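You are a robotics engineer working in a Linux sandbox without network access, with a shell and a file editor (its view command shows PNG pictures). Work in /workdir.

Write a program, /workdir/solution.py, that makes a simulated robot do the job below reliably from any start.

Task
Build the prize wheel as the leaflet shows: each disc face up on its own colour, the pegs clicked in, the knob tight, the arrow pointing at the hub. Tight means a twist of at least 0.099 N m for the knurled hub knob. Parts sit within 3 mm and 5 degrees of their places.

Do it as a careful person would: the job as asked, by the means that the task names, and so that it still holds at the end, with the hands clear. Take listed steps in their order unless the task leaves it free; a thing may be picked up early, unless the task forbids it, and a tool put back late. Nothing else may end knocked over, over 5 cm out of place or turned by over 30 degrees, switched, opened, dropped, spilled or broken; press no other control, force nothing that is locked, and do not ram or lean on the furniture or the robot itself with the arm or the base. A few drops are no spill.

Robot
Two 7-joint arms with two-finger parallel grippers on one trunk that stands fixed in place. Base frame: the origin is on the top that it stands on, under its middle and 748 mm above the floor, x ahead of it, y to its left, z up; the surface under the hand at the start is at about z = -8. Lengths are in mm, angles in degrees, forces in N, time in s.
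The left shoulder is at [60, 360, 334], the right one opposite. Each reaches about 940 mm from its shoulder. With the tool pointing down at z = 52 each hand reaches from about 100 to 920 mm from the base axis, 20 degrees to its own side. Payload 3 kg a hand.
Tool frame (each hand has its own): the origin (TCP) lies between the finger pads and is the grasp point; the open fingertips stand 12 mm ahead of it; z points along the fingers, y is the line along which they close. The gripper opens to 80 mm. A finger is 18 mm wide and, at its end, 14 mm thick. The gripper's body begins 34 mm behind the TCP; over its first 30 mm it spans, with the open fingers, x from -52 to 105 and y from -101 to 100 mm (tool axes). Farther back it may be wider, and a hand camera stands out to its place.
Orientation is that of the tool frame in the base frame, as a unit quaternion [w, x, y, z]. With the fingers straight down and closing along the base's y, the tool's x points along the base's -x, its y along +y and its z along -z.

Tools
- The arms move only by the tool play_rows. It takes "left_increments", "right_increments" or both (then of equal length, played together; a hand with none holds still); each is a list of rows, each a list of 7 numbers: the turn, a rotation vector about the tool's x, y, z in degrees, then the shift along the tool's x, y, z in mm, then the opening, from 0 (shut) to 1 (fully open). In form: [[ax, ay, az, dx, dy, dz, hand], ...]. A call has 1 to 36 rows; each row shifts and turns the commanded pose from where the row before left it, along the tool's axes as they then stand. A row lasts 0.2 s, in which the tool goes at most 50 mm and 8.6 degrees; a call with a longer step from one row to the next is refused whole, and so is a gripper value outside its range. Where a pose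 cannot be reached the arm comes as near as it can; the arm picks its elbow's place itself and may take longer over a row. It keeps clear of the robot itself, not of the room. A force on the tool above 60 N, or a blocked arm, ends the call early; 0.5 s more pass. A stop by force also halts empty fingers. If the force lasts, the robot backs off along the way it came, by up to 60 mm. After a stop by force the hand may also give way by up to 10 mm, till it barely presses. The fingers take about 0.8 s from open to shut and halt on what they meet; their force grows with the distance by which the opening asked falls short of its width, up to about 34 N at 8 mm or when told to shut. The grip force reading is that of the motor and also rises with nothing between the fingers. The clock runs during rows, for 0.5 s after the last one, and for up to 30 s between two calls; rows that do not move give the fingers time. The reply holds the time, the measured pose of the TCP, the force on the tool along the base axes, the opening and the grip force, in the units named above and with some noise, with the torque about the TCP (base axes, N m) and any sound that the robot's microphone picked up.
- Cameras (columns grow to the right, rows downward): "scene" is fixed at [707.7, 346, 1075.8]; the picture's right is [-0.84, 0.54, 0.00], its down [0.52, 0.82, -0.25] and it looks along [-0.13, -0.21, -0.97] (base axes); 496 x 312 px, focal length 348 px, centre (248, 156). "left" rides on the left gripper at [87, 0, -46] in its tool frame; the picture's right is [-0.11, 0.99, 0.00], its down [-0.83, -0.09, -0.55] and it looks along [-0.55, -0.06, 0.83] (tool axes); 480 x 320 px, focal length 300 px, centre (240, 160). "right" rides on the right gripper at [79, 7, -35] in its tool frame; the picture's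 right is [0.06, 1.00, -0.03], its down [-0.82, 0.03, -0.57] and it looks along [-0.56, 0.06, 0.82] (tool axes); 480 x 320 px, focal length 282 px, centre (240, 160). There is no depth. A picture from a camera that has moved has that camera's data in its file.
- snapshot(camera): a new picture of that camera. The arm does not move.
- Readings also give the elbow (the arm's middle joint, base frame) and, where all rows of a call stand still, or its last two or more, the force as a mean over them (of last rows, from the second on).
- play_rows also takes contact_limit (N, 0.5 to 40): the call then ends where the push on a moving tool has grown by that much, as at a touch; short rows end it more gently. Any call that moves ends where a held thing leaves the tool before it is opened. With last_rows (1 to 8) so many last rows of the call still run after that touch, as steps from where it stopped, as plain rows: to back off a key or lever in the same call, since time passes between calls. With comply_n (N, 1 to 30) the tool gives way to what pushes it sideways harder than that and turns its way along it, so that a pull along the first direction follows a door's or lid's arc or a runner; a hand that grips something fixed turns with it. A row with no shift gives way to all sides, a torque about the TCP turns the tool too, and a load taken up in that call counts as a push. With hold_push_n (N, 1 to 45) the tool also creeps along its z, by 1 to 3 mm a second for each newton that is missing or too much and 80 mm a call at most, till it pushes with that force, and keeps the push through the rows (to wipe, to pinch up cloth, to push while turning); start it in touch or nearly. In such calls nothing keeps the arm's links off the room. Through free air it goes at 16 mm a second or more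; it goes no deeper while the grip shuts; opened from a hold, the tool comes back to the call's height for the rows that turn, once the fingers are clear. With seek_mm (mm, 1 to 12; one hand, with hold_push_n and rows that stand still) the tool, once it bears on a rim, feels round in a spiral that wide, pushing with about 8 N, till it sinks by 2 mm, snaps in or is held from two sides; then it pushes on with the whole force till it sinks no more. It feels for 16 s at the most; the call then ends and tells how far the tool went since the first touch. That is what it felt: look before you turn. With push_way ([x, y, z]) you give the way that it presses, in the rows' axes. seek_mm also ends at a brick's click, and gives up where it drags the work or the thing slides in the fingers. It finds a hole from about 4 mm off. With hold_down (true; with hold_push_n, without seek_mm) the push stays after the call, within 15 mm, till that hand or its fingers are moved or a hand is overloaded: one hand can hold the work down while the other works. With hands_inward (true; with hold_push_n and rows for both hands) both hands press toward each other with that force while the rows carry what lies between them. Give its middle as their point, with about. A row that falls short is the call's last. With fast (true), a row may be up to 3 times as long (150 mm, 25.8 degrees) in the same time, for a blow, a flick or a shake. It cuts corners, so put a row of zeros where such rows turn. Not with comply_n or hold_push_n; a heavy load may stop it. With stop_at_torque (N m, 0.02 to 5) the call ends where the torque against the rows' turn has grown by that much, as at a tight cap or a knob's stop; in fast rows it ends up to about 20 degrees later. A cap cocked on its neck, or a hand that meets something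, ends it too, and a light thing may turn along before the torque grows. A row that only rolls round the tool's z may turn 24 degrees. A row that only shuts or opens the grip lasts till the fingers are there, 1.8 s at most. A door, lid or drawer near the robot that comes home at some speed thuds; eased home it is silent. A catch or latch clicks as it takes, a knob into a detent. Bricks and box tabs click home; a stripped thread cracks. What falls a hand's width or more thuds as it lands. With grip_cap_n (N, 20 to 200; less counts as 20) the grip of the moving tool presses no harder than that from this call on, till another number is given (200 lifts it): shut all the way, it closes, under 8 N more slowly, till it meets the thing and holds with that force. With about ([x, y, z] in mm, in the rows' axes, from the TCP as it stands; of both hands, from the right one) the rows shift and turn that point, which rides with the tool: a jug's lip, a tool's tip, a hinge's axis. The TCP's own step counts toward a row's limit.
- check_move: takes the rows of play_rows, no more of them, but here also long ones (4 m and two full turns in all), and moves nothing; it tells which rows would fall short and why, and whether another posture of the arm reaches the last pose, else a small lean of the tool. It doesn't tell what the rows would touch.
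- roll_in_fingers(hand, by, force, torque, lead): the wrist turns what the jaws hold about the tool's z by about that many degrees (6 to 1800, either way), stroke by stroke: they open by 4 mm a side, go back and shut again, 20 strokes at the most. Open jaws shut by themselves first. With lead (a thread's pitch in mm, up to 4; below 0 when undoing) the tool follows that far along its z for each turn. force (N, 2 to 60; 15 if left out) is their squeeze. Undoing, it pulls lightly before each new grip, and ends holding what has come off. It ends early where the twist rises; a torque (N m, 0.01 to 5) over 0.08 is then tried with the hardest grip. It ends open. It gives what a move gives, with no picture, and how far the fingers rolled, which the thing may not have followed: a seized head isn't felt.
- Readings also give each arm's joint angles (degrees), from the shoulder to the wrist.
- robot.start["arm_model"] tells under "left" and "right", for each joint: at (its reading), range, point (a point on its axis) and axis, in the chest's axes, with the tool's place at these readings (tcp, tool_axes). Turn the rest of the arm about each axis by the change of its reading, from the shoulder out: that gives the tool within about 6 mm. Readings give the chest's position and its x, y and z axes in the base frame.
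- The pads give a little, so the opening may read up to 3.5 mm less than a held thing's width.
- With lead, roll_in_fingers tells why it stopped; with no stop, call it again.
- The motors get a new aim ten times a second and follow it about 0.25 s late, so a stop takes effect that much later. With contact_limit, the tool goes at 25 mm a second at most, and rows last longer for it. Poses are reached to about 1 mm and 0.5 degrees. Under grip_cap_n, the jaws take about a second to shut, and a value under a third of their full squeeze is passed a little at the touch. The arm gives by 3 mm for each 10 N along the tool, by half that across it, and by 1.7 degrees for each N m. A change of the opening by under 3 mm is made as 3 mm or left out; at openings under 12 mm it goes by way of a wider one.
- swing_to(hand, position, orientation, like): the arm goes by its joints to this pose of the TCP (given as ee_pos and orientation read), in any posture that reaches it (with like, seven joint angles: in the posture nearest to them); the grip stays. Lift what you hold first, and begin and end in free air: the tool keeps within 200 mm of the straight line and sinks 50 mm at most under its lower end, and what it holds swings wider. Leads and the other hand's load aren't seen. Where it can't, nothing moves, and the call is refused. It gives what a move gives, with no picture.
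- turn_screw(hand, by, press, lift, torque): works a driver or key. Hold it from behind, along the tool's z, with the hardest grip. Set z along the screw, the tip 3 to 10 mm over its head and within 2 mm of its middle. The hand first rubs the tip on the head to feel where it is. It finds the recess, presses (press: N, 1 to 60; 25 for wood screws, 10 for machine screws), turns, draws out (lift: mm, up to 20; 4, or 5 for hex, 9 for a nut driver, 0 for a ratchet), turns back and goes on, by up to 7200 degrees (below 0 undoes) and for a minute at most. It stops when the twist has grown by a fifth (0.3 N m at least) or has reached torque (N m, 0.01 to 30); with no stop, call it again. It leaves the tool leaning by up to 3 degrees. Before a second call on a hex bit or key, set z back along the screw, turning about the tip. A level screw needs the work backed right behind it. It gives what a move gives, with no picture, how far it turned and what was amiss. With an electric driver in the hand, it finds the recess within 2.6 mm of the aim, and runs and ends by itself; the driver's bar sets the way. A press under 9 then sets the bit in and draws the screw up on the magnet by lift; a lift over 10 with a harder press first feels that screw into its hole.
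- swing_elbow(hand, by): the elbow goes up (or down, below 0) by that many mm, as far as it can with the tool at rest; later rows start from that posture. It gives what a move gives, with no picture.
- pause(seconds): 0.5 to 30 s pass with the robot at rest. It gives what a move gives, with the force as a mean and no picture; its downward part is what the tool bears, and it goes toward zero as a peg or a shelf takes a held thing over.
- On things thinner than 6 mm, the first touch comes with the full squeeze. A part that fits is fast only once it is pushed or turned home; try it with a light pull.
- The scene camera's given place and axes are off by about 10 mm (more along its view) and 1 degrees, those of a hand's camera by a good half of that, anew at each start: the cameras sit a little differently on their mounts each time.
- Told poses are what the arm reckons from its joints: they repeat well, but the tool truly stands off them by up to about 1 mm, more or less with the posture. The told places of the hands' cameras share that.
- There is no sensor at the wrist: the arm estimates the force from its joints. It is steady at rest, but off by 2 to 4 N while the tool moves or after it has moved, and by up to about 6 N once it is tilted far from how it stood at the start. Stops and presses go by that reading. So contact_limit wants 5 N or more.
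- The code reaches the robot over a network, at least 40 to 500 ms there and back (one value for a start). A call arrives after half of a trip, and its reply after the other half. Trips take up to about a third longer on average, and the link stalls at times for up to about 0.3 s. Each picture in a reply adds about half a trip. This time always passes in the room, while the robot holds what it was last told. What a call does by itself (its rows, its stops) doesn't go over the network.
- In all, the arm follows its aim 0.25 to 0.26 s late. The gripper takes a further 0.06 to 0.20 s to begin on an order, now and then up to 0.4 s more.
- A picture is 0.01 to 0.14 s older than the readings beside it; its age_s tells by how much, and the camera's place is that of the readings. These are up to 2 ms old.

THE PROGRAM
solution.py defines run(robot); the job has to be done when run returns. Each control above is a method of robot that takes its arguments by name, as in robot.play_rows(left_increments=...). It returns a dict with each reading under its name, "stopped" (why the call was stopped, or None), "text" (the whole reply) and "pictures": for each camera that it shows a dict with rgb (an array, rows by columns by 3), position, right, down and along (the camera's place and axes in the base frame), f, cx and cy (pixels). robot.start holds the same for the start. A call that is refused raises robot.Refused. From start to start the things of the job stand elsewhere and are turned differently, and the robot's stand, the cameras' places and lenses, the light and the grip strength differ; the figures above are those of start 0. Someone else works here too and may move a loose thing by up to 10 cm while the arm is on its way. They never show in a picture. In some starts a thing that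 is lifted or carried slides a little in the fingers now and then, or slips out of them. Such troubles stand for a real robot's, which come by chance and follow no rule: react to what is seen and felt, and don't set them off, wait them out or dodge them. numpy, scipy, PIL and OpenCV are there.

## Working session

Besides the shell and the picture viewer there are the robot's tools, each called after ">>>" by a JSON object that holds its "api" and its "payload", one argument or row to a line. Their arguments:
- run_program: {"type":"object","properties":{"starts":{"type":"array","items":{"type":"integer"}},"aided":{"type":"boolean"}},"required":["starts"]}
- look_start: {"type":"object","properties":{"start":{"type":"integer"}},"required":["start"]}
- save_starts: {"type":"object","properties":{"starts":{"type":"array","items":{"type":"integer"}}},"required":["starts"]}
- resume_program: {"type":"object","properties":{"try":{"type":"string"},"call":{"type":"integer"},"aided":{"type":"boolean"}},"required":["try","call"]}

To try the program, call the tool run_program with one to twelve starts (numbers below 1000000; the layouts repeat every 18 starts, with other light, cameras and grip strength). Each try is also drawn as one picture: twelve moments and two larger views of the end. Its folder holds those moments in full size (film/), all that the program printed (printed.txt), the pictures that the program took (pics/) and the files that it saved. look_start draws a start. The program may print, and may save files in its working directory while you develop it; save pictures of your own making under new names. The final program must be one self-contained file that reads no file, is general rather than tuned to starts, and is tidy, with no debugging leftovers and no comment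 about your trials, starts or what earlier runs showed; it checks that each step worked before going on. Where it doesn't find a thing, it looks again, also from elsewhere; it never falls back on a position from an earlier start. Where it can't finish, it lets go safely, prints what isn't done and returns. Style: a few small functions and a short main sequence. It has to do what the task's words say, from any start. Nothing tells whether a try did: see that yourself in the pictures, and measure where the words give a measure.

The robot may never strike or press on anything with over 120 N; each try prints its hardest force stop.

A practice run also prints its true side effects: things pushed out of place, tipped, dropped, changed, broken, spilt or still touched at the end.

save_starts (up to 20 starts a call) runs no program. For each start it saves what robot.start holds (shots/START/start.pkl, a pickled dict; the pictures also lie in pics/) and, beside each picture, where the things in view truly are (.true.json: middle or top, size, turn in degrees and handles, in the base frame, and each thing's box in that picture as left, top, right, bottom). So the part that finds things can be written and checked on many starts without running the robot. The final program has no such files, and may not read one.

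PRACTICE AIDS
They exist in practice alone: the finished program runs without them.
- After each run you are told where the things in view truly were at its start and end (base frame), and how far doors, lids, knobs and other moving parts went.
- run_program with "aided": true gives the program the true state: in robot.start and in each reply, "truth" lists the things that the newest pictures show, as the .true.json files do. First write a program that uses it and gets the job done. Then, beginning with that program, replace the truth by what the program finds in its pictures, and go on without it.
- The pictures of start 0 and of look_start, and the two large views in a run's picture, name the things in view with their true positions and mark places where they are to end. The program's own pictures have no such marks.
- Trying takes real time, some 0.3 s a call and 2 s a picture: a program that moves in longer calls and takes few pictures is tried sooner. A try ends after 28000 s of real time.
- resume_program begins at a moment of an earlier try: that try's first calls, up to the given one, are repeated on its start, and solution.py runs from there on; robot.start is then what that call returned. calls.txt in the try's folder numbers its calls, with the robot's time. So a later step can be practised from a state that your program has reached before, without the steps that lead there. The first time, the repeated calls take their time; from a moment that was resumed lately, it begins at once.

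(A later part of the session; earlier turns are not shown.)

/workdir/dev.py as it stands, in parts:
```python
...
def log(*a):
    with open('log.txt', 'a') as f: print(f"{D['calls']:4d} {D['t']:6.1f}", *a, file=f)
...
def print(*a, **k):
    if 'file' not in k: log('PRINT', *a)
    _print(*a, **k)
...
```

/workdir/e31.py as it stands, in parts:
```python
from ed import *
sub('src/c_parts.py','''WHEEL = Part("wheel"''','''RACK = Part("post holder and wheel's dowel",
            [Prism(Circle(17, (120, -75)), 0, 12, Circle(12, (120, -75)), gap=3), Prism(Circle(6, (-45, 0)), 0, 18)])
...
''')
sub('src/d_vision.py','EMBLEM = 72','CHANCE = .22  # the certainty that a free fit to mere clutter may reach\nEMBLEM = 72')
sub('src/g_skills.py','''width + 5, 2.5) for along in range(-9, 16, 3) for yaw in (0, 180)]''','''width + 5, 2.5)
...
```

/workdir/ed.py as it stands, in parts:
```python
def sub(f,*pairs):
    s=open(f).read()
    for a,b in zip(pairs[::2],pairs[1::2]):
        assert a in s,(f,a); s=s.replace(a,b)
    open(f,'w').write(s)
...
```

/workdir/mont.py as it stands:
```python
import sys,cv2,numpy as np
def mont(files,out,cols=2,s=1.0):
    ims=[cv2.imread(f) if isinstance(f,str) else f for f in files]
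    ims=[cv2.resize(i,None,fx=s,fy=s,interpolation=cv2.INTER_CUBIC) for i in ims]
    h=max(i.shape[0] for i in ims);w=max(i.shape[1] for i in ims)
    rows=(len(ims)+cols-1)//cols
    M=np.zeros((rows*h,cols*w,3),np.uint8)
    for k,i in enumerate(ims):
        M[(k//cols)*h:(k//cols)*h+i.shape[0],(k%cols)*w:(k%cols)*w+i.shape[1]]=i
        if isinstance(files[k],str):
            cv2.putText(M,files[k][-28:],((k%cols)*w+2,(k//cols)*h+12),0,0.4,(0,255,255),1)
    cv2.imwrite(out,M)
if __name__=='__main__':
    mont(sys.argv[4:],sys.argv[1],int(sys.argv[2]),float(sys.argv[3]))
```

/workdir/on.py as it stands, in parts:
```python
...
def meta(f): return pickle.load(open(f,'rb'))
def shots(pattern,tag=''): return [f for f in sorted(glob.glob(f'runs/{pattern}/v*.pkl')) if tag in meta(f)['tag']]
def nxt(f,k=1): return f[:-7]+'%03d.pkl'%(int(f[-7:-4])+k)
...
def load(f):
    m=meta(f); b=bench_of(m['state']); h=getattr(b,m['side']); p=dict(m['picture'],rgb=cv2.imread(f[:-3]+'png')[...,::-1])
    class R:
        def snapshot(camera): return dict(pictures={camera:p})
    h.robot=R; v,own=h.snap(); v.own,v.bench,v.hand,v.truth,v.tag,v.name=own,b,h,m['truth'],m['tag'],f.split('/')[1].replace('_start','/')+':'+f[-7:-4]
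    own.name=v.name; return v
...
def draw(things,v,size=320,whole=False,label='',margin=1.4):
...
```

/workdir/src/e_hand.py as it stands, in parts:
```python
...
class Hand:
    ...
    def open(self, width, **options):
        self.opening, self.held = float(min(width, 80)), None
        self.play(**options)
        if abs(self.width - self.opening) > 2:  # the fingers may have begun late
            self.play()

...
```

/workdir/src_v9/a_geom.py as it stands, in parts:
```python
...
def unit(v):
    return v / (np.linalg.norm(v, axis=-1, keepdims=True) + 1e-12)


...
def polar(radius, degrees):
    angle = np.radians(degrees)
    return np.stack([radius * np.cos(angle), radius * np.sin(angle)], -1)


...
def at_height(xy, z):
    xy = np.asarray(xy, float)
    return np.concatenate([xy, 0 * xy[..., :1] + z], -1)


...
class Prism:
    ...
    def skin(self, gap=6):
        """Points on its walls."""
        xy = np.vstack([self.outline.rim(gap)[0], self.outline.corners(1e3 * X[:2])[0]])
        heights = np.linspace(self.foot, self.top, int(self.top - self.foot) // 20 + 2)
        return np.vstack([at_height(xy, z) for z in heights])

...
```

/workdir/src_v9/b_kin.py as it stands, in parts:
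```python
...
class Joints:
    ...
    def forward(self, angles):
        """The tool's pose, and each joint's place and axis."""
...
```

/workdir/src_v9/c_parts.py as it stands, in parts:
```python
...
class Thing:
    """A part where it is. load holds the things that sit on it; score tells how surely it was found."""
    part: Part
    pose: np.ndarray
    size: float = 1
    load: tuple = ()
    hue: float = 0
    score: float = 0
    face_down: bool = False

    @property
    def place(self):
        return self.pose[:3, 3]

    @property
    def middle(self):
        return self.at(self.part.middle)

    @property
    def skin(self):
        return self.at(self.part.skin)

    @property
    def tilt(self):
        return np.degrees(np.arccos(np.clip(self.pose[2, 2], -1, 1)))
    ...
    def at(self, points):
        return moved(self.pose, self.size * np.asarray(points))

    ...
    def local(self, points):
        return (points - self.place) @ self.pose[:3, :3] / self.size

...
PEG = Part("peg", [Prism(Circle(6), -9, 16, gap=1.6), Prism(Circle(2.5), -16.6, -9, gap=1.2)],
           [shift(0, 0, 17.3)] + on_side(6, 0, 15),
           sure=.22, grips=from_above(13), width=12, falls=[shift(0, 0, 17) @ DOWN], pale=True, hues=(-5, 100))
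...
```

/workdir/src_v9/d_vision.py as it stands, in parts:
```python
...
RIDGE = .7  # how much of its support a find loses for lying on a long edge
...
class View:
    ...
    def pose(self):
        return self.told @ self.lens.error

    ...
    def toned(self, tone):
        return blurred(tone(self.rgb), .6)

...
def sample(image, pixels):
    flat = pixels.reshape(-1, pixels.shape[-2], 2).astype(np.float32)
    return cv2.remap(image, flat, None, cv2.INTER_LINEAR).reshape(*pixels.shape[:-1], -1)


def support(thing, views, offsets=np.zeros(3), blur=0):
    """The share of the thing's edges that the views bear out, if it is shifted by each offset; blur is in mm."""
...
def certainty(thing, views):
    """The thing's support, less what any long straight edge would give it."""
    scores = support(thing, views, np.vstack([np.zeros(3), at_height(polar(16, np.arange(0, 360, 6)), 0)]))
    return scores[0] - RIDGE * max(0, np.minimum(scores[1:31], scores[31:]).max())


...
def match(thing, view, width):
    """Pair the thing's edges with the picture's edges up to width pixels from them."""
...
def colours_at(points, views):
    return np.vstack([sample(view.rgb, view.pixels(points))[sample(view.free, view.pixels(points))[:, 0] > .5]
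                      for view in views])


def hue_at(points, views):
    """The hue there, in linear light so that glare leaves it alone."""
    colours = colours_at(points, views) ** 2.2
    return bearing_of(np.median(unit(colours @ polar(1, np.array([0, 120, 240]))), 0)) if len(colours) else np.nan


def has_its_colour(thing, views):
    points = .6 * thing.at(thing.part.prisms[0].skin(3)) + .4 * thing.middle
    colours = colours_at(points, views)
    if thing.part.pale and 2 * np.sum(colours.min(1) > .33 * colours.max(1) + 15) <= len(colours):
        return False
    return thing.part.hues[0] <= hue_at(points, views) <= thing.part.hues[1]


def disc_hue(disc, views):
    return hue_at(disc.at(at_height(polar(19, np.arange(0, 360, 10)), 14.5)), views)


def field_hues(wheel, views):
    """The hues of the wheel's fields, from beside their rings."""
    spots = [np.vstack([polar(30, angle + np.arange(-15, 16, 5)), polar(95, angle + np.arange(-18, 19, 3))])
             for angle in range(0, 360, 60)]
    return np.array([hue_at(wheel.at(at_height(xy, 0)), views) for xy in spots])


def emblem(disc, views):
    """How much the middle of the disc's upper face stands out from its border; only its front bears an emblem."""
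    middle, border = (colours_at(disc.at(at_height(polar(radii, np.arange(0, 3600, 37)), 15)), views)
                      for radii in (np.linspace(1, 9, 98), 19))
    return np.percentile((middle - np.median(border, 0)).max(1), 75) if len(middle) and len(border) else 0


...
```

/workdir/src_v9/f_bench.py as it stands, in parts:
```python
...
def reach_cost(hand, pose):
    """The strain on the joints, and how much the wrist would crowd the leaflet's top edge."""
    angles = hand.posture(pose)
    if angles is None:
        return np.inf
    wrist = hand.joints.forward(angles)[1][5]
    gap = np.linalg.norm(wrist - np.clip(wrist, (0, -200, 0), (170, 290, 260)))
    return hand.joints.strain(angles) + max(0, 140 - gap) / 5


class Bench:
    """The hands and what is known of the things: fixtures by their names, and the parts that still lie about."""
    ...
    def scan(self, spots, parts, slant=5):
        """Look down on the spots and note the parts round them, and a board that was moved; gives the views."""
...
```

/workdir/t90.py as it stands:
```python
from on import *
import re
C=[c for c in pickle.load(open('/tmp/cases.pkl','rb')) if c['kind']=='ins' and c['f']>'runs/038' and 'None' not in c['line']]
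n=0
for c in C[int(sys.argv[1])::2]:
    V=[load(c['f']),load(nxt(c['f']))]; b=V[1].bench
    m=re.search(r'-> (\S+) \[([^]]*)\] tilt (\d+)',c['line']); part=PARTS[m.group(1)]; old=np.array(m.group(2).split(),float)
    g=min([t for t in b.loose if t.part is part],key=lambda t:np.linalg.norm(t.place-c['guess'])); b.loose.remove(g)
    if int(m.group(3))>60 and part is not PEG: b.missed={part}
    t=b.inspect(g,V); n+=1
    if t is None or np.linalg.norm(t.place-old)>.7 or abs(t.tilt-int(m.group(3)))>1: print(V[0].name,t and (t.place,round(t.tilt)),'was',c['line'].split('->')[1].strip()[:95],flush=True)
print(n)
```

View /tmp/m.png

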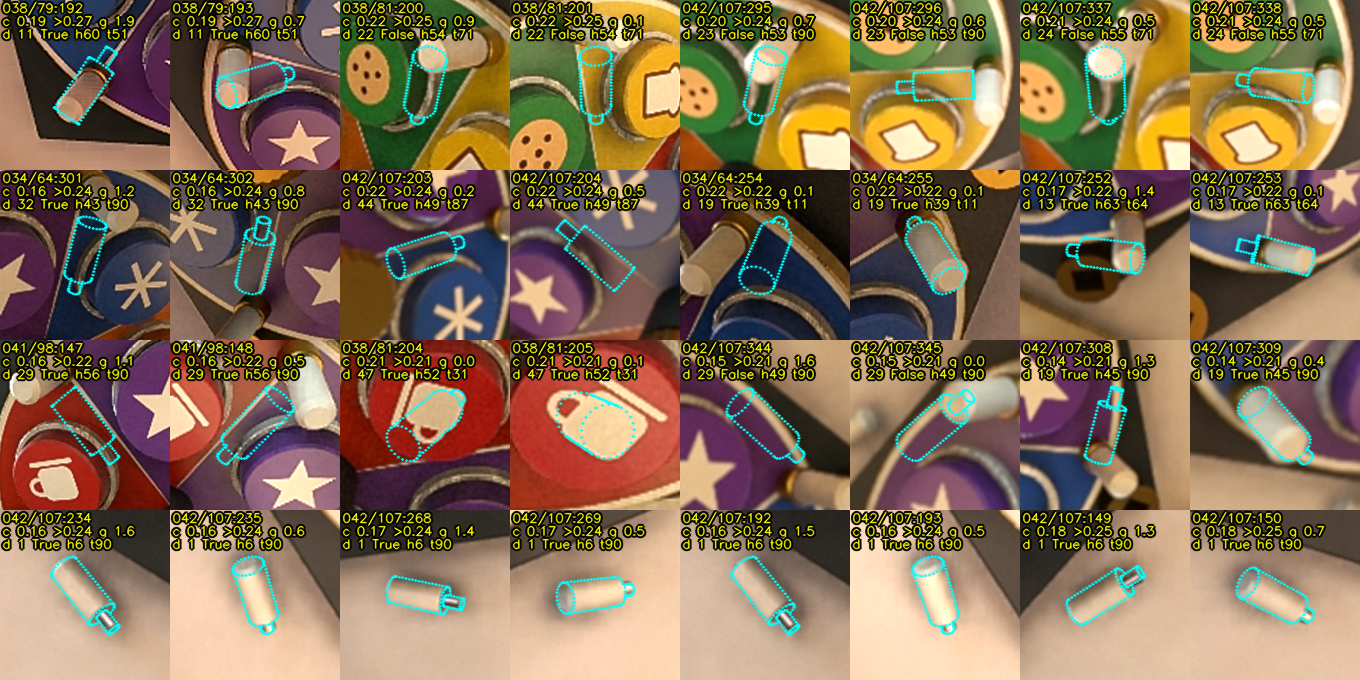

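```bash
cd /workdir && cat > t98.py <<'E'
from on import *
O=pickle.load(open('/tmp/pegF.pkl','rb'))
def ivory(t,v):
    points=.7*t.at(t.part.prisms[0].skin(3))+.3*t.middle
    c=colours_at(points,[v])
    if not len(c): return np.nan,np.nan
    h=(c**2.2)@polar(1,np.array([0,120,240])); h=np.degrees(np.arctan2(h[:,1],h[:,0]))
    pale=c.min(1)>.33*c.max(1)+15
    chroma=c/c.sum(1,keepdims=True); sp=np.percentile(np.linalg.norm(chroma-np.median(chroma,0),axis=1),85)
    return np.mean(pale&(c[:,1]>c[:,2]-3)&(c[:,0]>c[:,1]-10)),sp
for o in O:
    V=[load(o['f']),load(nxt(o['f']))]; t=Thing(PEG,o['pose'],o['size']); o['iv']=np.array([ivory(t,v) for v in V])
pickle.dump(O,open('/tmp/pegF.pkl','wb'))
T=[o for o in O if o['true']]
print('true share min',np.sort([o['iv'][:,0].min() for o in T])[:30]); print('true spread max',np.sort([o['iv'][:,1].max() for o in T])[::-1][:30]*10)
for o in sorted([o for o in O if o['h']>33 and o['c']>.175],key=lambda o:-o['c']): print(o['f'][5:-4],o['true'],f"{o['c']:.2f}",o['iv'][:,0],10*o['iv'][:,1],np.array(o['gl']),round(o['tilt']))
E
./py t98.py
```

```text
true share min [0.23 0.25 0.4  0.44 0.69 0.69 0.71 0.73 0.73 0.77 0.81 0.85 0.85 0.88 0.88 0.9  0.9  0.9  0.9  0.9  0.92 0.94 0.94 0.94 0.94 0.94 0.94 0.94 0.94 0.94]
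true spread max [1.16 0.92 0.88 0.82 0.76 0.74 0.72 0.72 0.69 0.67 0.67 0.66 0.65 0.65 0.62 0.62 0.61 0.61 0.6  0.59 0.59 0.57 0.56 0.56 0.55 0.55 0.55 0.55 0.55 0.55]
034_start64/v278 True 0.32 [1. 1.] [0.2  0.21] [0.75 1.58] 90
034_start64/v146 True 0.32 [1. 1.] [0.2  0.27] [1.05 1.39] 90
034_start64/v246 True 0.31 [1. 1.] [0.16 0.18] [0.98 1.92] 90
034_start64/v154 True 0.31 [1. 1.] [0.17 0.17] [1.06 1.24] 90
034_start64/v230 True 0.31 [1. 1.] [0.13 0.3 ] [1.19 1.8 ] 90
034_start64/v238 True 0.30 [1. 1.] [0.1  0.44] [1.03 1.66] 90
041_start100/v218 True 0.24 [1. 1.] [0.18 0.24] [0.5  1.49] 90
034_start64/v254 False 0.22 [0.12 1.  ] [0.64 0.24] [0.14 0.15] 11
042_start107/v203 False 0.22 [0.62 0.81] [2.09 0.5 ] [0.17 0.5 ] 87
038_start81/v200 False 0.22 [0.44 0.25] [1.72 1.2 ] [0.89 0.06] 71
041_start100/v158 True 0.22 [1. 1.] [0.14 0.26] [0.25 1.38] 90
038_start81/v204 False 0.21 [0.65 0.92] [4.69 0.05] [0.05 0.12] 31
042_start107/v337 False 0.21 [0.58 0.25] [1.21 1.06] [0.53 0.48] 71
042_start107/v286 False 0.21 [0.58 0.56] [2.28 0.65] [0.   0.21] 85
042_start107/v232 False 0.21 [1.   0.35] [0.4 0.7] [0.03 0.02] 68
042_start107/v295 False 0.20 [0.81 0.15] [1.01 0.85] [0.74 0.56] 90
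041_start97/v159 False 0.20 [0.71 1.  ] [0.43 0.24] [0.34 0.02] 20
034_start66/v106 False 0.20 [0.35 0.79] [2.97 2.51] [0.07 0.03] 61
041_start100/v169 False 0.19 [0.83 0.27] [0.36 2.31] [0.   0.08] 90
038_start81/v185 False 0.19 [0.52 0.31] [1.42 1.49] [0.42 0.  ] 76
034_start69/v179 False 0.19 [0.65 1.  ] [1.32 0.23] [0.   0.02] 76
038_start79/v192 False 0.19 [0.69 0.58] [1.55 0.6 ] [1.86 0.67] 51
042_start107/v206 False 0.19 [0.65 0.71] [2.33 0.57] [0.01 0.58] 90
042_start107/v222 False 0.18 [0.23 1.  ] [1.89 0.35] [0.02 0.35] 0
042_start107/v178 False 0.18 [0.54 0.73] [2.18 0.47] [0.   0.28] 90
041_start100/v285 False 0.18 [1.   0.31] [0.25 0.55] [0.11 0.17] 12
035_start76/v141 False 0.18 [0.96 0.65] [0.06 2.86] [0.02 0.25] 41
042_start107/v185 False 0.18 [0.21 1.  ] [0.14 0.25] [0.01 0.07] 0
042_start107/v288 False 0.18 [0.29 1.  ] [2.66 0.27] [0.43 0.01] 72
042_start107/v217 False 0.18 [0.54 0.33] [1.67 1.09] [0.37 0.01] 70
035_start76/v162 False 0.18 [1.   0.08] [0.44 0.28] [0.11 0.  ] 8
034_start64/v303 False 0.18 [0.08 1.  ] [0.59 0.27] [0.   0.07] 11
034_start70/v115 False 0.18 [0.48 0.12] [0.81 1.61] [0.31 0.2 ] 52
038_start81/v209 False 0.18 [0.5  0.29] [1.14 1.44] [0.6  0.04] 72
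```

```bash
cd /workdir && cat > t99.py <<'E'
from on import *
O=pickle.load(open('/tmp/pegF.pkl','rb'))
if 'sp' not in O[0]:
  for o in O:
    V=[load(o['f']),load(nxt(o['f']))]; t=Thing(PEG,o['pose'],o['size'])
    c=colours_at(.6*t.at(t.part.prisms[0].skin(3))+.4*t.middle,V); ch=c/c.sum(1,keepdims=True)
    o['sp']=np.percentile(np.linalg.norm(ch-np.median(ch,0),axis=1),85); o['sd']=np.linalg.norm(ch.std(0)); o['su']=np.linalg.norm(unit(c+10).std(0))
  pickle.dump(O,open('/tmp/pegF.pkl','wb'))
np.set_printoptions(precision=3)
for key in 'sp','sd','su':
    print(key,np.percentile([o[key] for o in O if o['true']],[50,90,99,100]),np.percentile([o[key] for o in O if not o['true'] and o['h']>33],[0,10,50]))
    for a,k in (.08,.7),(.1,1),(.1,1.5),(.12,1.5):
        sc=lambda o:o['c']+a*min(np.mean(o['gl']),1)-k*max(0,o[key]-.03)
        print('  ',a,k,np.sort([sc(o) for o in O if o['true']])[:6],np.sort([sc(o) for o in O if not o['true']])[::-1][:6])
E
./py t99.py
```

```text
sp [0.032 0.061 0.075 0.081] [0.007 0.054 0.146]
   0.08 0.7 [0.239 0.241 0.244 0.244 0.254 0.257] [0.224 0.199 0.199 0.199 0.188 0.187]
   0.1 1 [0.228 0.252 0.252 0.257 0.261 0.262] [0.224 0.201 0.199 0.198 0.197 0.19 ]
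   0.1 1.5 [0.209 0.231 0.236 0.242 0.243 0.248] [0.194 0.193 0.191 0.19  0.188 0.187]
   0.12 1.5 [0.21  0.233 0.237 0.243 0.243 0.248] [0.211 0.206 0.2   0.196 0.192 0.19 ]
sd [0.021 0.042 0.056 0.064] [0.019 0.045 0.097]
   0.08 0.7 [0.241 0.244 0.244 0.254 0.254 0.257] [0.241 0.206 0.202 0.201 0.2   0.2  ]
   0.1 1 [0.249 0.261 0.263 0.264 0.266 0.266] [0.248 0.208 0.205 0.202 0.198 0.194]
   0.1 1.5 [0.24  0.257 0.257 0.261 0.263 0.263] [0.227 0.208 0.198 0.196 0.19  0.189]
   0.12 1.5 [0.241 0.258 0.258 0.264 0.265 0.267] [0.247 0.216 0.211 0.202 0.193 0.192]
su [0.032 0.065 0.084 0.094] [0.027 0.065 0.138]
   0.08 0.7 [0.237 0.241 0.244 0.244 0.251 0.254] [0.223 0.202 0.188 0.188 0.188 0.182]
   0.1 1 [0.225 0.239 0.244 0.248 0.248 0.25 ] [0.222 0.203 0.191 0.19  0.185 0.182]
   0.1 1.5 [0.205 0.212 0.216 0.225 0.229 0.234] [0.201 0.19  0.189 0.182 0.182 0.178]
   0.12 1.5 [0.205 0.214 0.217 0.226 0.229 0.235] [0.209 0.203 0.195 0.192 0.183 0.182]
```

```bash
cd /workdir && cat > e33.py <<'E'
from ed import *
f='src/d_vision.py'
sub(f,'''    """The thing's support, less what any long straight edge would give it."""
    scores = support(thing, views, np.vstack([np.zeros(3), at_height(polar(16, np.arange(0, 360, 6)), 0)]))
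    return scores[0] - RIDGE * max(0, np.minimum(scores[1:31], scores[31:]).max())
''','''    """The thing's support, less what any long straight edge would give it; a peg's other marks count as well."""
    scores = support(thing, views, np.vstack([np.zeros(3), at_height(polar(16, np.arange(0, 360, 6)), 0)]))
    marks = glint(thing, views) - mottle(thing, views) if thing.part is PEG else 0
    return scores[0] - RIDGE * max(0, np.minimum(scores[1:31], scores[31:]).max()) + marks / 10
''','''def has_its_colour(thing, views):
    points = .6 * thing.at(thing.part.prisms[0].skin(3)) + .4 * thing.middle
    colours = colours_at(points, views)
    if thing.part.pale and 2 * np.sum(colours.min(1) > .33 * colours.max(1) + 15) <= len(colours):
        return False
    return thing.part.hues[0] <= hue_at(points, views) <= thing.part.hues[1]
''','''def has_its_colour(thing, views):
    colours = colours_at(thing.core, views)
    if thing.part.pale and 2 * np.sum(colours.min(1) > .33 * colours.max(1) + 15) <= len(colours):
        return False
    return thing.part.hues[0] <= hue_at(thing.core, views) <= thing.part.hues[1]


def mottle(thing, views):
    """From 0 for a thing that looks all of one colour, up to 1."""
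    colours = colours_at(thing.core, views) + 1
    spread = np.linalg.norm((colours / colours.sum(1, keepdims=True)).std(0)) if len(colours) else 0
    return np.interp(spread, (.03, .09), (0, 1))


def glint(peg, views):
    """How streaked the peg's steel pin looks, from 0 to 1."""
    streaks = []
    for view in views:
        across = np.outer(np.arange(-3, 3.1, .5), unit(np.cross(Z, peg.local(view.pose[:3, 3]))))
        pixels = view.pixels(peg.at([across + z * Z for z in (-11.5, -13, -14.5)]))
        if sample(view.free, pixels).all():
            shades = sample(view.toned(shade), pixels).mean((0, 2))
            streaks.append(abs(np.diff(shades)).sum() - abs(shades[-1] - shades[0]))
    return min(1, np.mean(streaks or 0))
''')
sub('src/c_parts.py','''    @property
    def tilt(self):
''','''    @property
    def core(self):
        return .6 * self.at(self.part.prisms[0].skin(3)) + .4 * self.middle

    @property
    def tilt(self):
''')
E
python3 e33.py; cat > t100.py <<'E'
from on import *
import on,collections
# peg scans: true scores and ghosts, with / without marks (same finds re-scored)
C=[c for c in pickle.load(open('/tmp/cases.pkl','rb')) if c['kind']=='scan' and c['f']>'runs/032' and 'place_peg' in c['tag']]
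by=collections.defaultdict(list)
for c in C: by[c['f'][:-9]].append(c)
C=[c for v in by.values() for c in v[:4]]+by['runs/042_start107'][4:12]
for r in sorted(glob.glob('runs/04[12]*')):
    F=shots(r[5:],'survey_left.scan')[3:6]; C.append(dict(f=F[0],truth=[t for f in shots(r[5:])[:75] for t in meta(f)['truth']],first=1))
OUT=[]; PEG.sure=.17
for c in C[int(sys.argv[1])::2]:
    V=[load(nxt(c['f'],k)) for k in range(3)]; b=V[-1].bench; it=iter(V); b.missed=set() if 'first' in c else {PEG}; b.look=lambda *a: next(it); b.loose=[]
    spots=[(v.pose[:3,3]+v.pose[:3,2]*(b.table-v.pose[2,3])/v.pose[2,2])[:2] for v in V]
    b.scan(spots,[PEG]); T=[np.array(t['centre']) for t in c['truth'] if 'peg' in t['name']]
    for t in b.loose:
        d=min([np.linalg.norm(t.place-x) for x in T],default=99)
        OUT.append(dict(f=c['f'],pose=t.pose,size=t.size,new=t.score,gl=glint(t,V),mo=mottle(t,V),d=d,h=t.place[2]-b.table,tilt=t.tilt))
pickle.dump(OUT,open(f'/tmp/scan{sys.argv[1]}.pkl','wb')); print(len(C),len(OUT))
E
time (./py t100.py 0 & ./py t100.py 1; wait)
```

```text
Still running in the background as job /tmp/bash_jobs.1000/60196b058324 (pid 1174).
```

```bash
cd /workdir && cat /tmp/bash_jobs.1000/60196b058324/std{out,err} | tail; cat > t101.py <<'E'
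from on import *
O=[o for k in '01' for o in pickle.load(open(f'/tmp/scan{k}.pkl','rb'))]
for o in O: o['old']=o['new']-(o['gl']-o['mo'])/10; o['true']=o['d']<7
for k in 'old','new':
    for name,S in (('lying',[o for o in O if abs(o['tilt']-90)<50]),('standing',[o for o in O if abs(o['tilt']-90)>=50])):
        T=np.sort([o[k] for o in S if o['true']]); G=np.array([o[k] for o in S if not o['true']])
        print(k,name,'true',len(T),T[:10],np.median(T),'ghosts >.165,.2,.22,.25,.3',[int((G>x).sum()) for x in (.165,.2,.22,.25,.3)])
ims=[]
G=sorted([o for o in O if not o['true']],key=lambda o:-o['new'])[:32]+sorted([o for o in O if o['true']],key=lambda o:o['new'])[:8]
for o in G:
    t=Thing(PEG,o['pose'],o['size']); V=[load(nxt(o['f'],k)) for k in range(3)]; v=max(V,key=lambda v:support(t,[v]))
    ims.append(draw([t],v,170,label=f"\n{o['old']:.2f}>{o['new']:.2f} d{o['d']:.0f} h{o['h']:.0f}",margin=2.2))
cv2.imwrite('/tmp/m.png',np.vstack([np.hstack(ims[i:i+8]) for i in range(0,len(ims)-7,8)]))
E
./py t101.py
```

```text
112 489
112 515

real	18m26.956s
user	30m19.418s
sys	0m57.133s
old lying true 169 [0.18 0.19 0.2  0.2  0.2  0.2  0.21 0.21 0.22 0.23] 0.33636081554464303 ghosts >.165,.2,.22,.25,.3 [284, 99, 52, 23, 11]
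old standing true 29 [0.15 0.29 0.29 0.3  0.3  0.31 0.31 0.32 0.33 0.34] 0.37567032215232055 ghosts >.165,.2,.22,.25,.3 [98, 59, 38, 18, 5]
new lying true 169 [0.25 0.25 0.27 0.28 0.29 0.3  0.3  0.3  0.31 0.31] 0.4299728583434761 ghosts >.165,.2,.22,.25,.3 [316, 113, 67, 33, 15]
new standing true 29 [0.15 0.26 0.29 0.29 0.3  0.3  0.31 0.32 0.33 0.34] 0.3695670913257639 ghosts >.165,.2,.22,.25,.3 [74, 35, 20, 9, 5]
```

View /tmp/m.png

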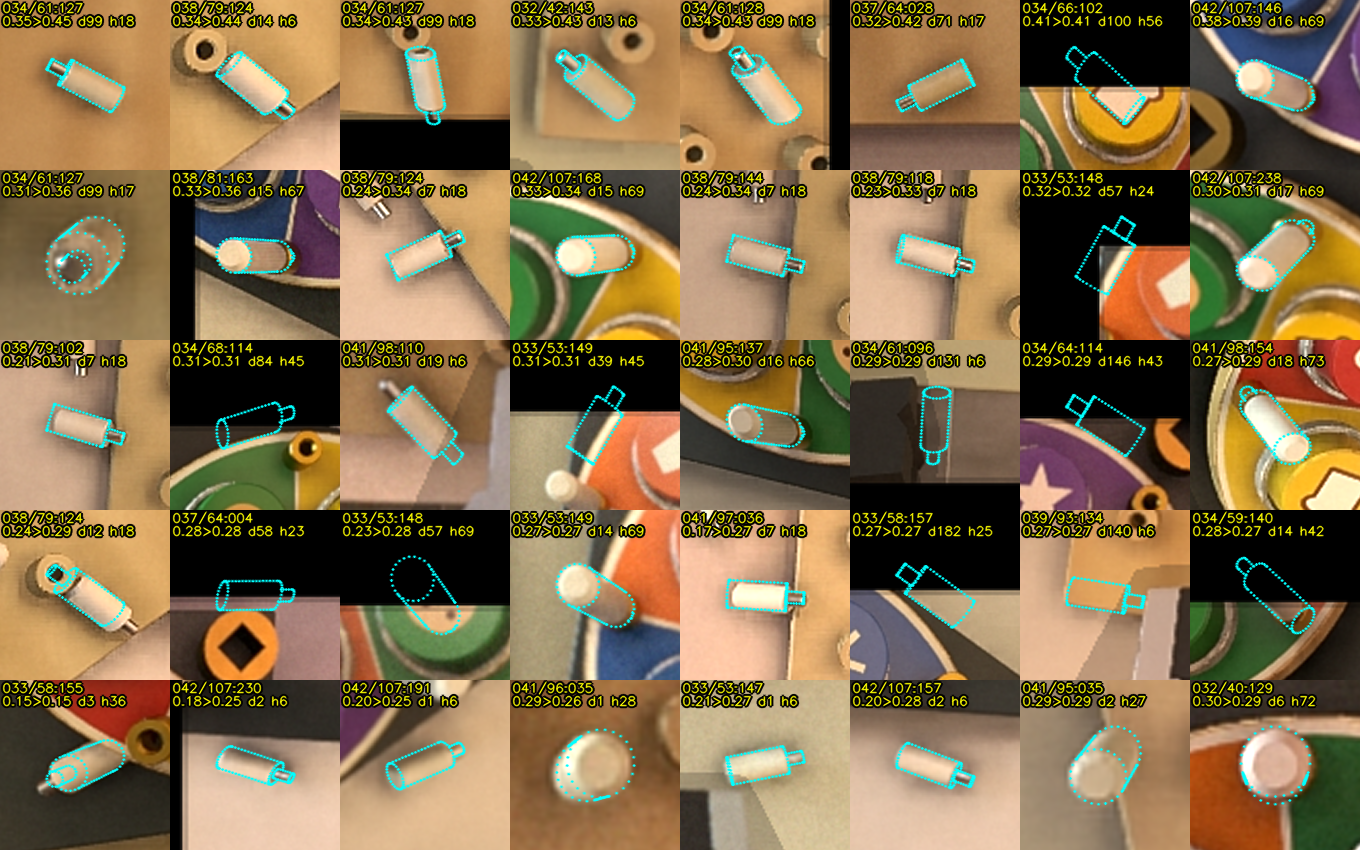

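```bash
cd /workdir && W=230 ./lg.sh 042_start107 1128 1145 | grep -v "^ 0\.\|TRAVEL" ; grep -h "blocked" runs/0[34]*/log.txt | grep -v PRINT | cut -c1-220; grep -l "blocked" runs/0[234]*/log.txt; cat src/b_kin.py
```

```text
1128 2590.6 l travel.fly 12 [571.4 76.9 162.6] F [0.8 -1.0 -3.8] w 22.0 q [-12 116 -3 48 86] 
1129 2590.6 INSPECT guess [581.9 95.8 55.3] 0.17 -> None 
1130 2595.5 r travel.fly 7 [373.2 -307.5 199.2] F [2.4 1.4 0.5] w 50.9 q [ 10 161 -19 53 2] 
1132 2600.5 l travel.fly 13 [480.7 530.4 241.5] F [2.4 -2.8 -1.9] w 22.0 q [-37 143 -9 46 -15] 
1133 2602.6 r travel.fly 7 [393.2 -147.1 198.3] F [2.1 0.3 -0.6] w 50.9 q [ 21 143 -13 60 17] 
1135 2606.6 r travel.fly 8 [381.5 43.7 188.8] F [1.3 -0.2 -0.3] w 50.9 q [ 30 113 -38 81 17] 
1136 2606.6 SCAN 
1137 2623.3 r travel.fly 13 [481.7 -410.0 239.2] F [0.2 0.4 -1.7] w 50.9 q [ -4 148 -1 45 -6] 
1138 2624.2 l unwind.move 1 [481.0 529.6 241.6] F [2.3 -1.4 -2.6] w 22.0 q [-37 143 -9 46 -15] 
1139 2626.2 l travel.unwind 0 [480.9 530.3 241.6] F [2.7 -1.6 -2.3] w 22.0 q [ 1 143 0 46 -22] 
1140 2629.2 l travel.fly 13 [368.6 126.6 172.5] F [0.2 0.2 -2.3] w 22.0 q [ 50 166 -43 11 -2] {'stopped': 'the arm was blocked (forearm on something outside); the commanded pose'}
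1140 2629.2 PRINT Mishap: stopped in row 11 (left hand): the arm was blocked (forearm on something outside); the commanded pose is now the measured one
1141 2630.3 l recover.move 2 [354.0 124.6 198.1] F [-0.2 -2.8 -2.9] w 22.0 q [ 37 169 -31 16 -11] 
1141 2630.3 ===== pegs_are_in
1141 2630.3 PRINT Not done: peg post arrow
1142 2631.2 l unwind.move 1 [354.3 124.9 200.4] F [-0.6 -2.6 -4.0] w 22.0 q [ 37 168 -31 17 -12] 
1143 2632.5 l travel.unwind 0 [353.9 124.7 199.6] F [-0.2 -2.9 -1.3] w 22.0 q [ 21 167 -46 21 -1] 
1144 2635.7 l travel.fly 12 [480.0 530.3 239.1] F [1.6 -3.1 -1.8] w 22.0 q [-23 143 -5 46 -18] 
1144 2635.7 PRINT end 2635.7 calls 1144 pics 350 MB 254
1117 2196.1    l close_in.move 2 [328.9, 100.2, 27.8] F [-0.9, -0.5, 1.3] w 37.1 q [  12  156  -33    7 -115] {'stopped': 'the arm was blocked; the commanded pose is now the measured one'}
1118 2197.6    l close_in.move 2 [328.8, 99.5, 22.2] F [-0.4, -0.2, 1.7] w 37.1 q [  10  156  -35    6 -114] {'stopped': 'the arm was blocked (forearm on something outside); the commanded pose'}
1119 2199.2    l grasp.feel_to 6 [329.4, 99.4, 15.3] F [-1.1, -0.6, 1.5] w 37.1 q [   8  155  -36    5 -112] {'stopped': 'the arm was blocked; the commanded pose is now the measured one'}
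1140 2244.6    l grasp.feel_to 6 [328.9, 100.2, 17.6] F [-1.3, -0.1, 1.2] w 37.1 q [   6  156  -33    4 -114] {'stopped': 'the arm was blocked; the commanded pose is now the measured one'}
 783 1337.3    r travel.fly 20 [400.2, 201.5, 166.1] F [0.6, -1.1, 1.7] w 0.0 q [  -3  105  -57   53 -118] {'stopped': 'the arm was blocked; the commanded pose is now the measured one'}
1140 2629.2    l travel.fly 13 [368.6, 126.6, 172.5] F [0.2, 0.2, -2.3] w 22.0 q [ 50 166 -43  11  -2] {'stopped': 'the arm was blocked (forearm on something outside); the commanded pose'}
runs/024_start12/log.txt
runs/032_start40/log.txt
runs/032_start45/log.txt
runs/042_start107/log.txt


# ---------------------------------------------------------------- the arms' reach

MARGIN = np.array([6, 6, 6, 4, 6, 6, 12])  # how far each joint keeps from its limits


class Joints:
    """One arm's kinematics, from the model that the robot gives."""

    def __init__(self, model, chest):
        self.zero = np.array(model["at"])
        self.low, self.high = np.array(model["range"]).T
        self.points = moved(chest, model["point"])
        self.axes = unit(np.array(model["axis"]) @ chest[:3, :3].T)
        self.tool = chest @ shift(model["tcp"])
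        self.tool[:3, :3] = chest[:3, :3] @ Rotation.from_matrix(np.transpose(model["tool_axes"])).as_matrix()

    def forward(self, angles):
        """The tool's pose, and each joint's place and axis."""
        pose, points, axes = np.eye(4), [], []
        for point, axis, angle in zip(self.points, self.axes, angles - self.zero):
            points.append(moved(pose, point))
            axes.append(pose[:3, :3] @ axis)
            step = turn(axis * angle)
            step[:3, 3] = point - step[:3, :3] @ point
            pose = pose @ step
        return pose @ self.tool, np.array(points), np.array(axes)

    def solve(self, goal, angles):
        """Joint angles near the given ones that reach the goal with the elbow up, or None."""
        angles = np.array(angles, float)
        for step in range(40):
            pose, points, axes = self.forward(angles)
            error = np.r_[(goal - pose)[:3, 3] / 5, turn_of(goal @ inverse(pose))]
            if step > 3 and np.linalg.norm(error) < .1:
                return angles
            jacobian = np.c_[np.radians(np.cross(axes, pose[:3, 3] - points)) / 5, axes].T
            pull = np.clip(angles, self.low + 2 * MARGIN, self.high - 2 * MARGIN) - angles
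            pull[2] -= .3 * angles[2] * (step < 12)
            damped = jacobian.T @ jacobian + 1e-3 * np.eye(7)
            change = pull + np.linalg.solve(damped, jacobian.T @ (error - jacobian @ pull))
            angles = np.clip(angles + change / max(1, abs(change).max() / 25), self.low + MARGIN, self.high - MARGIN)
        return None

    def strain(self, angles):
        """A cost that grows as joints near their limits and as the elbow swings aside."""
        if abs(angles[4]) > 110:
            return np.inf
        return 4 * np.exp(-np.minimum(angles - self.low, self.high - angles) / MARGIN).sum() + abs(angles[2]) / 30
```

```bash
cd /workdir && cat > t102.py <<'E'
from on import *
import re
from scipy.optimize import least_squares
b=Bench(Rb)
def wrist(side,p,q):
    h=b.left if side=='l' else b.right
    r=least_squares(lambda a:h.joints.forward(np.r_[a,q])[0][:3,3]-p,[-40*h.sign,10]); P=h.joints.forward(np.r_[r.x,q])[1]
    return P[5],P[3],r.cost,r.x
for side,p,q in (('l',[368.6,126.6,172.5],[50,166,-43,11,-2]),('l',[328.8,99.5,22.2],[10,156,-35,6,-114]),('r',[400.2,201.5,166.1],[-3,105,-57,53,-118]),('l',[354,124.6,198.1],[37,169,-31,16,-11])): print(wrist(side,p,q))
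E
./py t102.py; grep -h blocked runs/024_start12/log.txt | cut -c1-200 | head -3
```

```text
(array([257.56, 195.2 , 354.97]), array([ 14.98, 288.17, 649.48]), np.float64(0.26363818769265585), array([ -9.68, -19.69]))
(array([297.94, 183.02, 230.5 ]), array([216.73, 267.46, 605.33]), np.float64(1.5722878891781815), array([26.06, 19.35]))
(array([274.65, 156.81, 345.25]), array([ 143.79, -142.76,  563.11]), np.float64(3.2108670344202936), array([69.99, 30.86]))
(array([229.63, 193.38, 373.96]), array([-21.15, 320.83, 647.98]), np.float64(0.9143031363221201), array([  7.68, -25.26]))
 595 1421.0    r travel.fly 16 [271.7, -17.8, 97.7] F [0.9, 1.5, 0.9] w 25.0 q [  47  155  -19   20 -108] {'stopped': 'the arm was blocked (forearm on something outside); the commanded pose'}
 595 1421.0 PRINT Mishap: stopped in row 15 (right hand): the arm was blocked (forearm on something outside); the commanded pose is now the measured one
```

View /workdir/runs/042_start107/film.png

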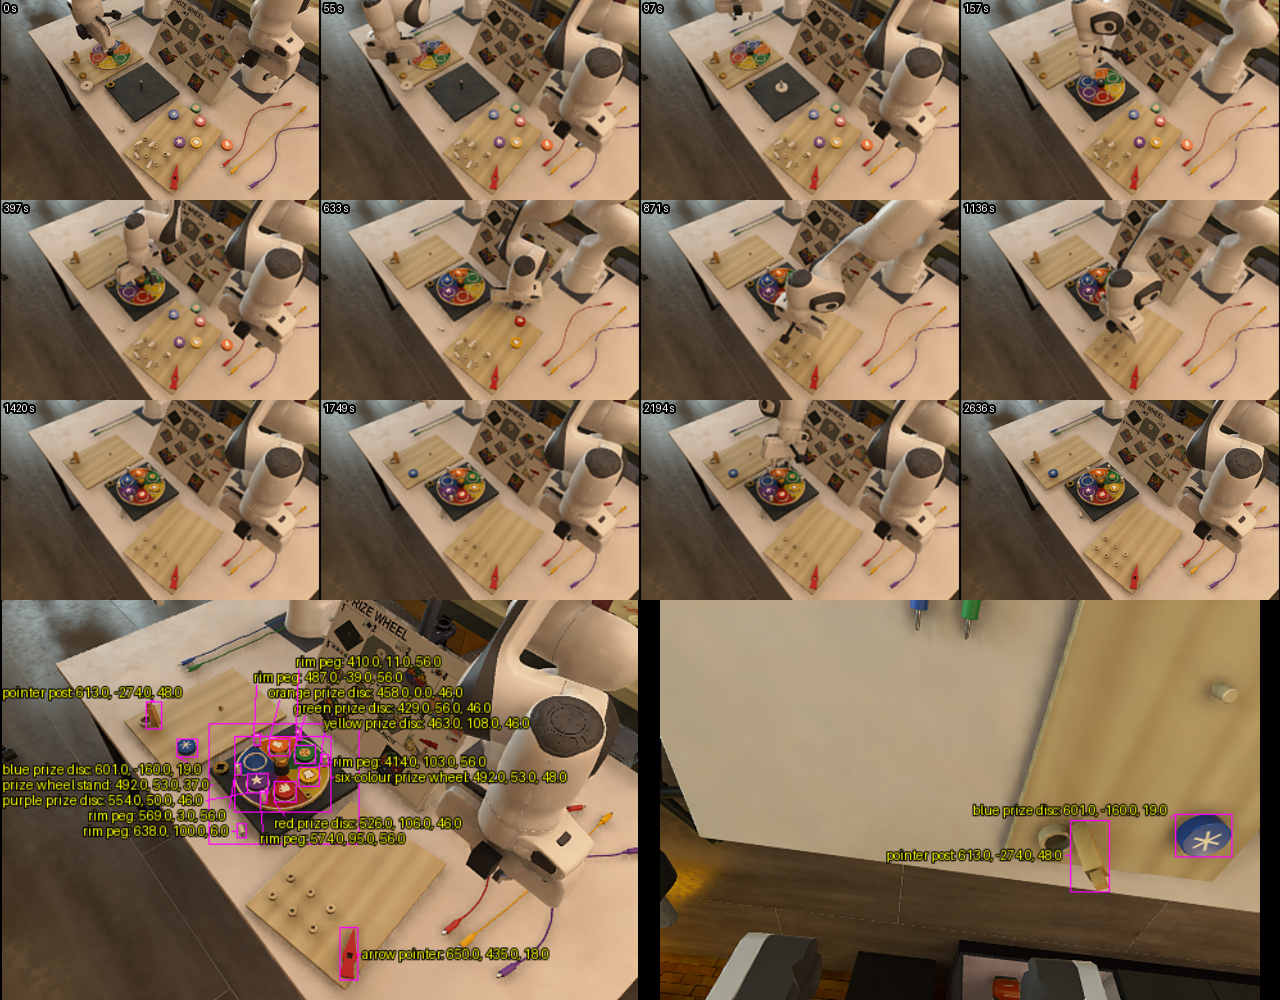

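```bash
cd /workdir && cat > t102.py <<'E'
from on import *
import re
from scipy.optimize import least_squares
b=Bench(Rb)
def wrist(side,p,q):
    h=b.left if side=='l' else b.right
    r=least_squares(lambda a:h.joints.forward(np.r_[a,q])[0][:3,3]-p,[0,10],max_nfev=12); return h.joints.forward(np.r_[r.x,q])[1][5]
for r in sorted(glob.glob('runs/039*')+glob.glob('runs/04[12]*')):
    G=[]
    for l in open(r+'/log.txt'):
        m=re.match(r' *(\d+) +\S+ +([lr]) (\S+) \d+ (\[.*?\]) F .* q \[(.*?)\]',l)
        if m and m[3] in('travel.fly','grasp.feel_to','lower.feel_to'):
            p=eval(m[4])
            if p[0]<450 and p[1]<430:
                w=wrist(m[2],p,np.array(m[5].split(),float)); G.append((round(np.linalg.norm(w-np.clip(w,(0,-200,0),(170,290,260)))),m[3][:5],round(p[2])))
    print(r[5:],sorted(G)[:4])
E
./py t102.py
```

```text
039_start87 [(152, 'lower', 92), (162, 'lower', 78), (164, 'trave', 132), (165, 'trave', 97)]
039_start88 [(155, 'lower', 75), (159, 'lower', 68), (161, 'trave', 95), (170, 'trave', 111)]
039_start89 [(171, 'grasp', 18), (173, 'lower', 76), (173, 'trave', 66), (173, 'trave', 121)]
039_start90 [(172, 'lower', 88), (175, 'grasp', 23), (178, 'trave', 70), (180, 'trave', 126)]
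039_start91 [(156, 'lower', 73), (159, 'trave', 91), (160, 'trave', 70), (162, 'lower', 86)]
039_start92 [(167, 'grasp', 23), (167, 'trave', 70), (171, 'trave', 90), (182, 'trave', 90)]
039_start93 [(172, 'trave', 90), (174, 'trave', 126), (178, 'trave', 74), (181, 'lower', 70)]
039_start94 [(145, 'trave', 175), (151, 'trave', 174), (155, 'trave', 102), (156, 'lower', 72)]
041_start100 [(110, 'lower', 70), (120, 'trave', 94), (138, 'lower', 66), (140, 'trave', 86)]
041_start101 [(164, 'trave', 109), (165, 'trave', 128), (179, 'trave', 188), (184, 'trave', 187)]
041_start102 [(151, 'lower', 71), (156, 'trave', 89), (173, 'trave', 187), (173, 'trave', 188)]
041_start95 [(154, 'grasp', 18), (158, 'trave', 65), (158, 'trave', 103), (166, 'lower', 62)]
041_start96 [(139, 'trave', 88), (145, 'trave', 79), (146, 'lower', 54), (149, 'lower', 69)]
041_start97 [(141, 'lower', 78), (147, 'trave', 97), (154, 'lower', 91), (157, 'trave', 65)]
041_start98 [(180, 'trave', 68), (180, 'trave', 100), (188, 'trave', 101), (189, 'grasp', 16)]
041_start99 [(142, 'trave', 130), (146, 'trave', 130), (151, 'trave', 104), (156, 'trave', 91)]
042_start103 [(161, 'trave', 125), (177, 'lower', 85), (179, 'trave', 83), (181, 'lower', 65)]
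042_start104 [(157, 'lower', 78), (162, 'trave', 96), (174, 'lower', 93), (179, 'trave', 190)]
042_start105 [(147, 'trave', 138), (151, 'lower', 75), (152, 'trave', 94), (167, 'lower', 93)]
042_start106 [(115, 'trave', 134), (149, 'lower', 92), (162, 'lower', 74), (168, 'trave', 97)]
042_start107 [(129, 'trave', 172), (149, 'grasp', 19), (149, 'trave', 119), (150, 'trave', 66)]
042_start108 [(171, 'lower', 86), (173, 'trave', 69), (175, 'grasp', 21), (176, 'lower', 71)]
042_start109 [(158, 'lower', 75), (159, 'trave', 71), (160, 'grasp', 25), (162, 'lower', 88)]
042_start110 [(164, 'grasp', 23), (165, 'trave', 178), (166, 'trave', 70), (173, 'trave', 111)]
```

```bash
cd /workdir && sed -i 's|max(0, 140 - gap) / 5|max(0, 148 - gap) / 4|' src/f_bench.py && sed -i "s/c\['f'\]>'runs\/038' and 'None' not in c\['line'\]/c['f']>'runs\/041' and '-> peg' in c['line']/" t90.py && (timeout 560 ./py t90.py 0 & timeout 560 ./py t90.py 1; wait) | cut -c1-200
```

```text
041/100:108 (array([564.79, 376.88,  19.72]), 9) was peg [564.  376.1  25.9] tilt 170 ERR [0.  0.1 5.9] true tilt 8 rim pe c 0.27
041/100:218 None was peg [360.4   1.8  35.2] tilt 90 ERR [0.4 0.8 0.2] true tilt 90 rim pe c 0.24
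041/101:088 (array([632.32, 355.77,  11.24]), 90) was peg [650.6 347.1  23.1] tilt 0 ERR [ 0.6 -0.9 -1.9] true tilt 0 rim pe c 0.40
042/106:124 (array([620.12, 448.57,  13.5 ]), 90) was peg [622.6 441.7   7.6] tilt 24 ERR [ 2.6 -6.3 -5.4] true tilt 90 rim pe c 0.36
042/107:203 None was peg [531.4  25.4  48.4] tilt 87 ERR [-37.6  22.4  -7.6] true tilt 1 rim pe c 0.22
042/108:132 (array([695.08, 117.44,  -1.66]), 91) was peg [695.3 117.8  -2.3] tilt 90 ERR [ 0.3  0.8 -0.3] true tilt 90 rim pe c 0.23
72
73
```

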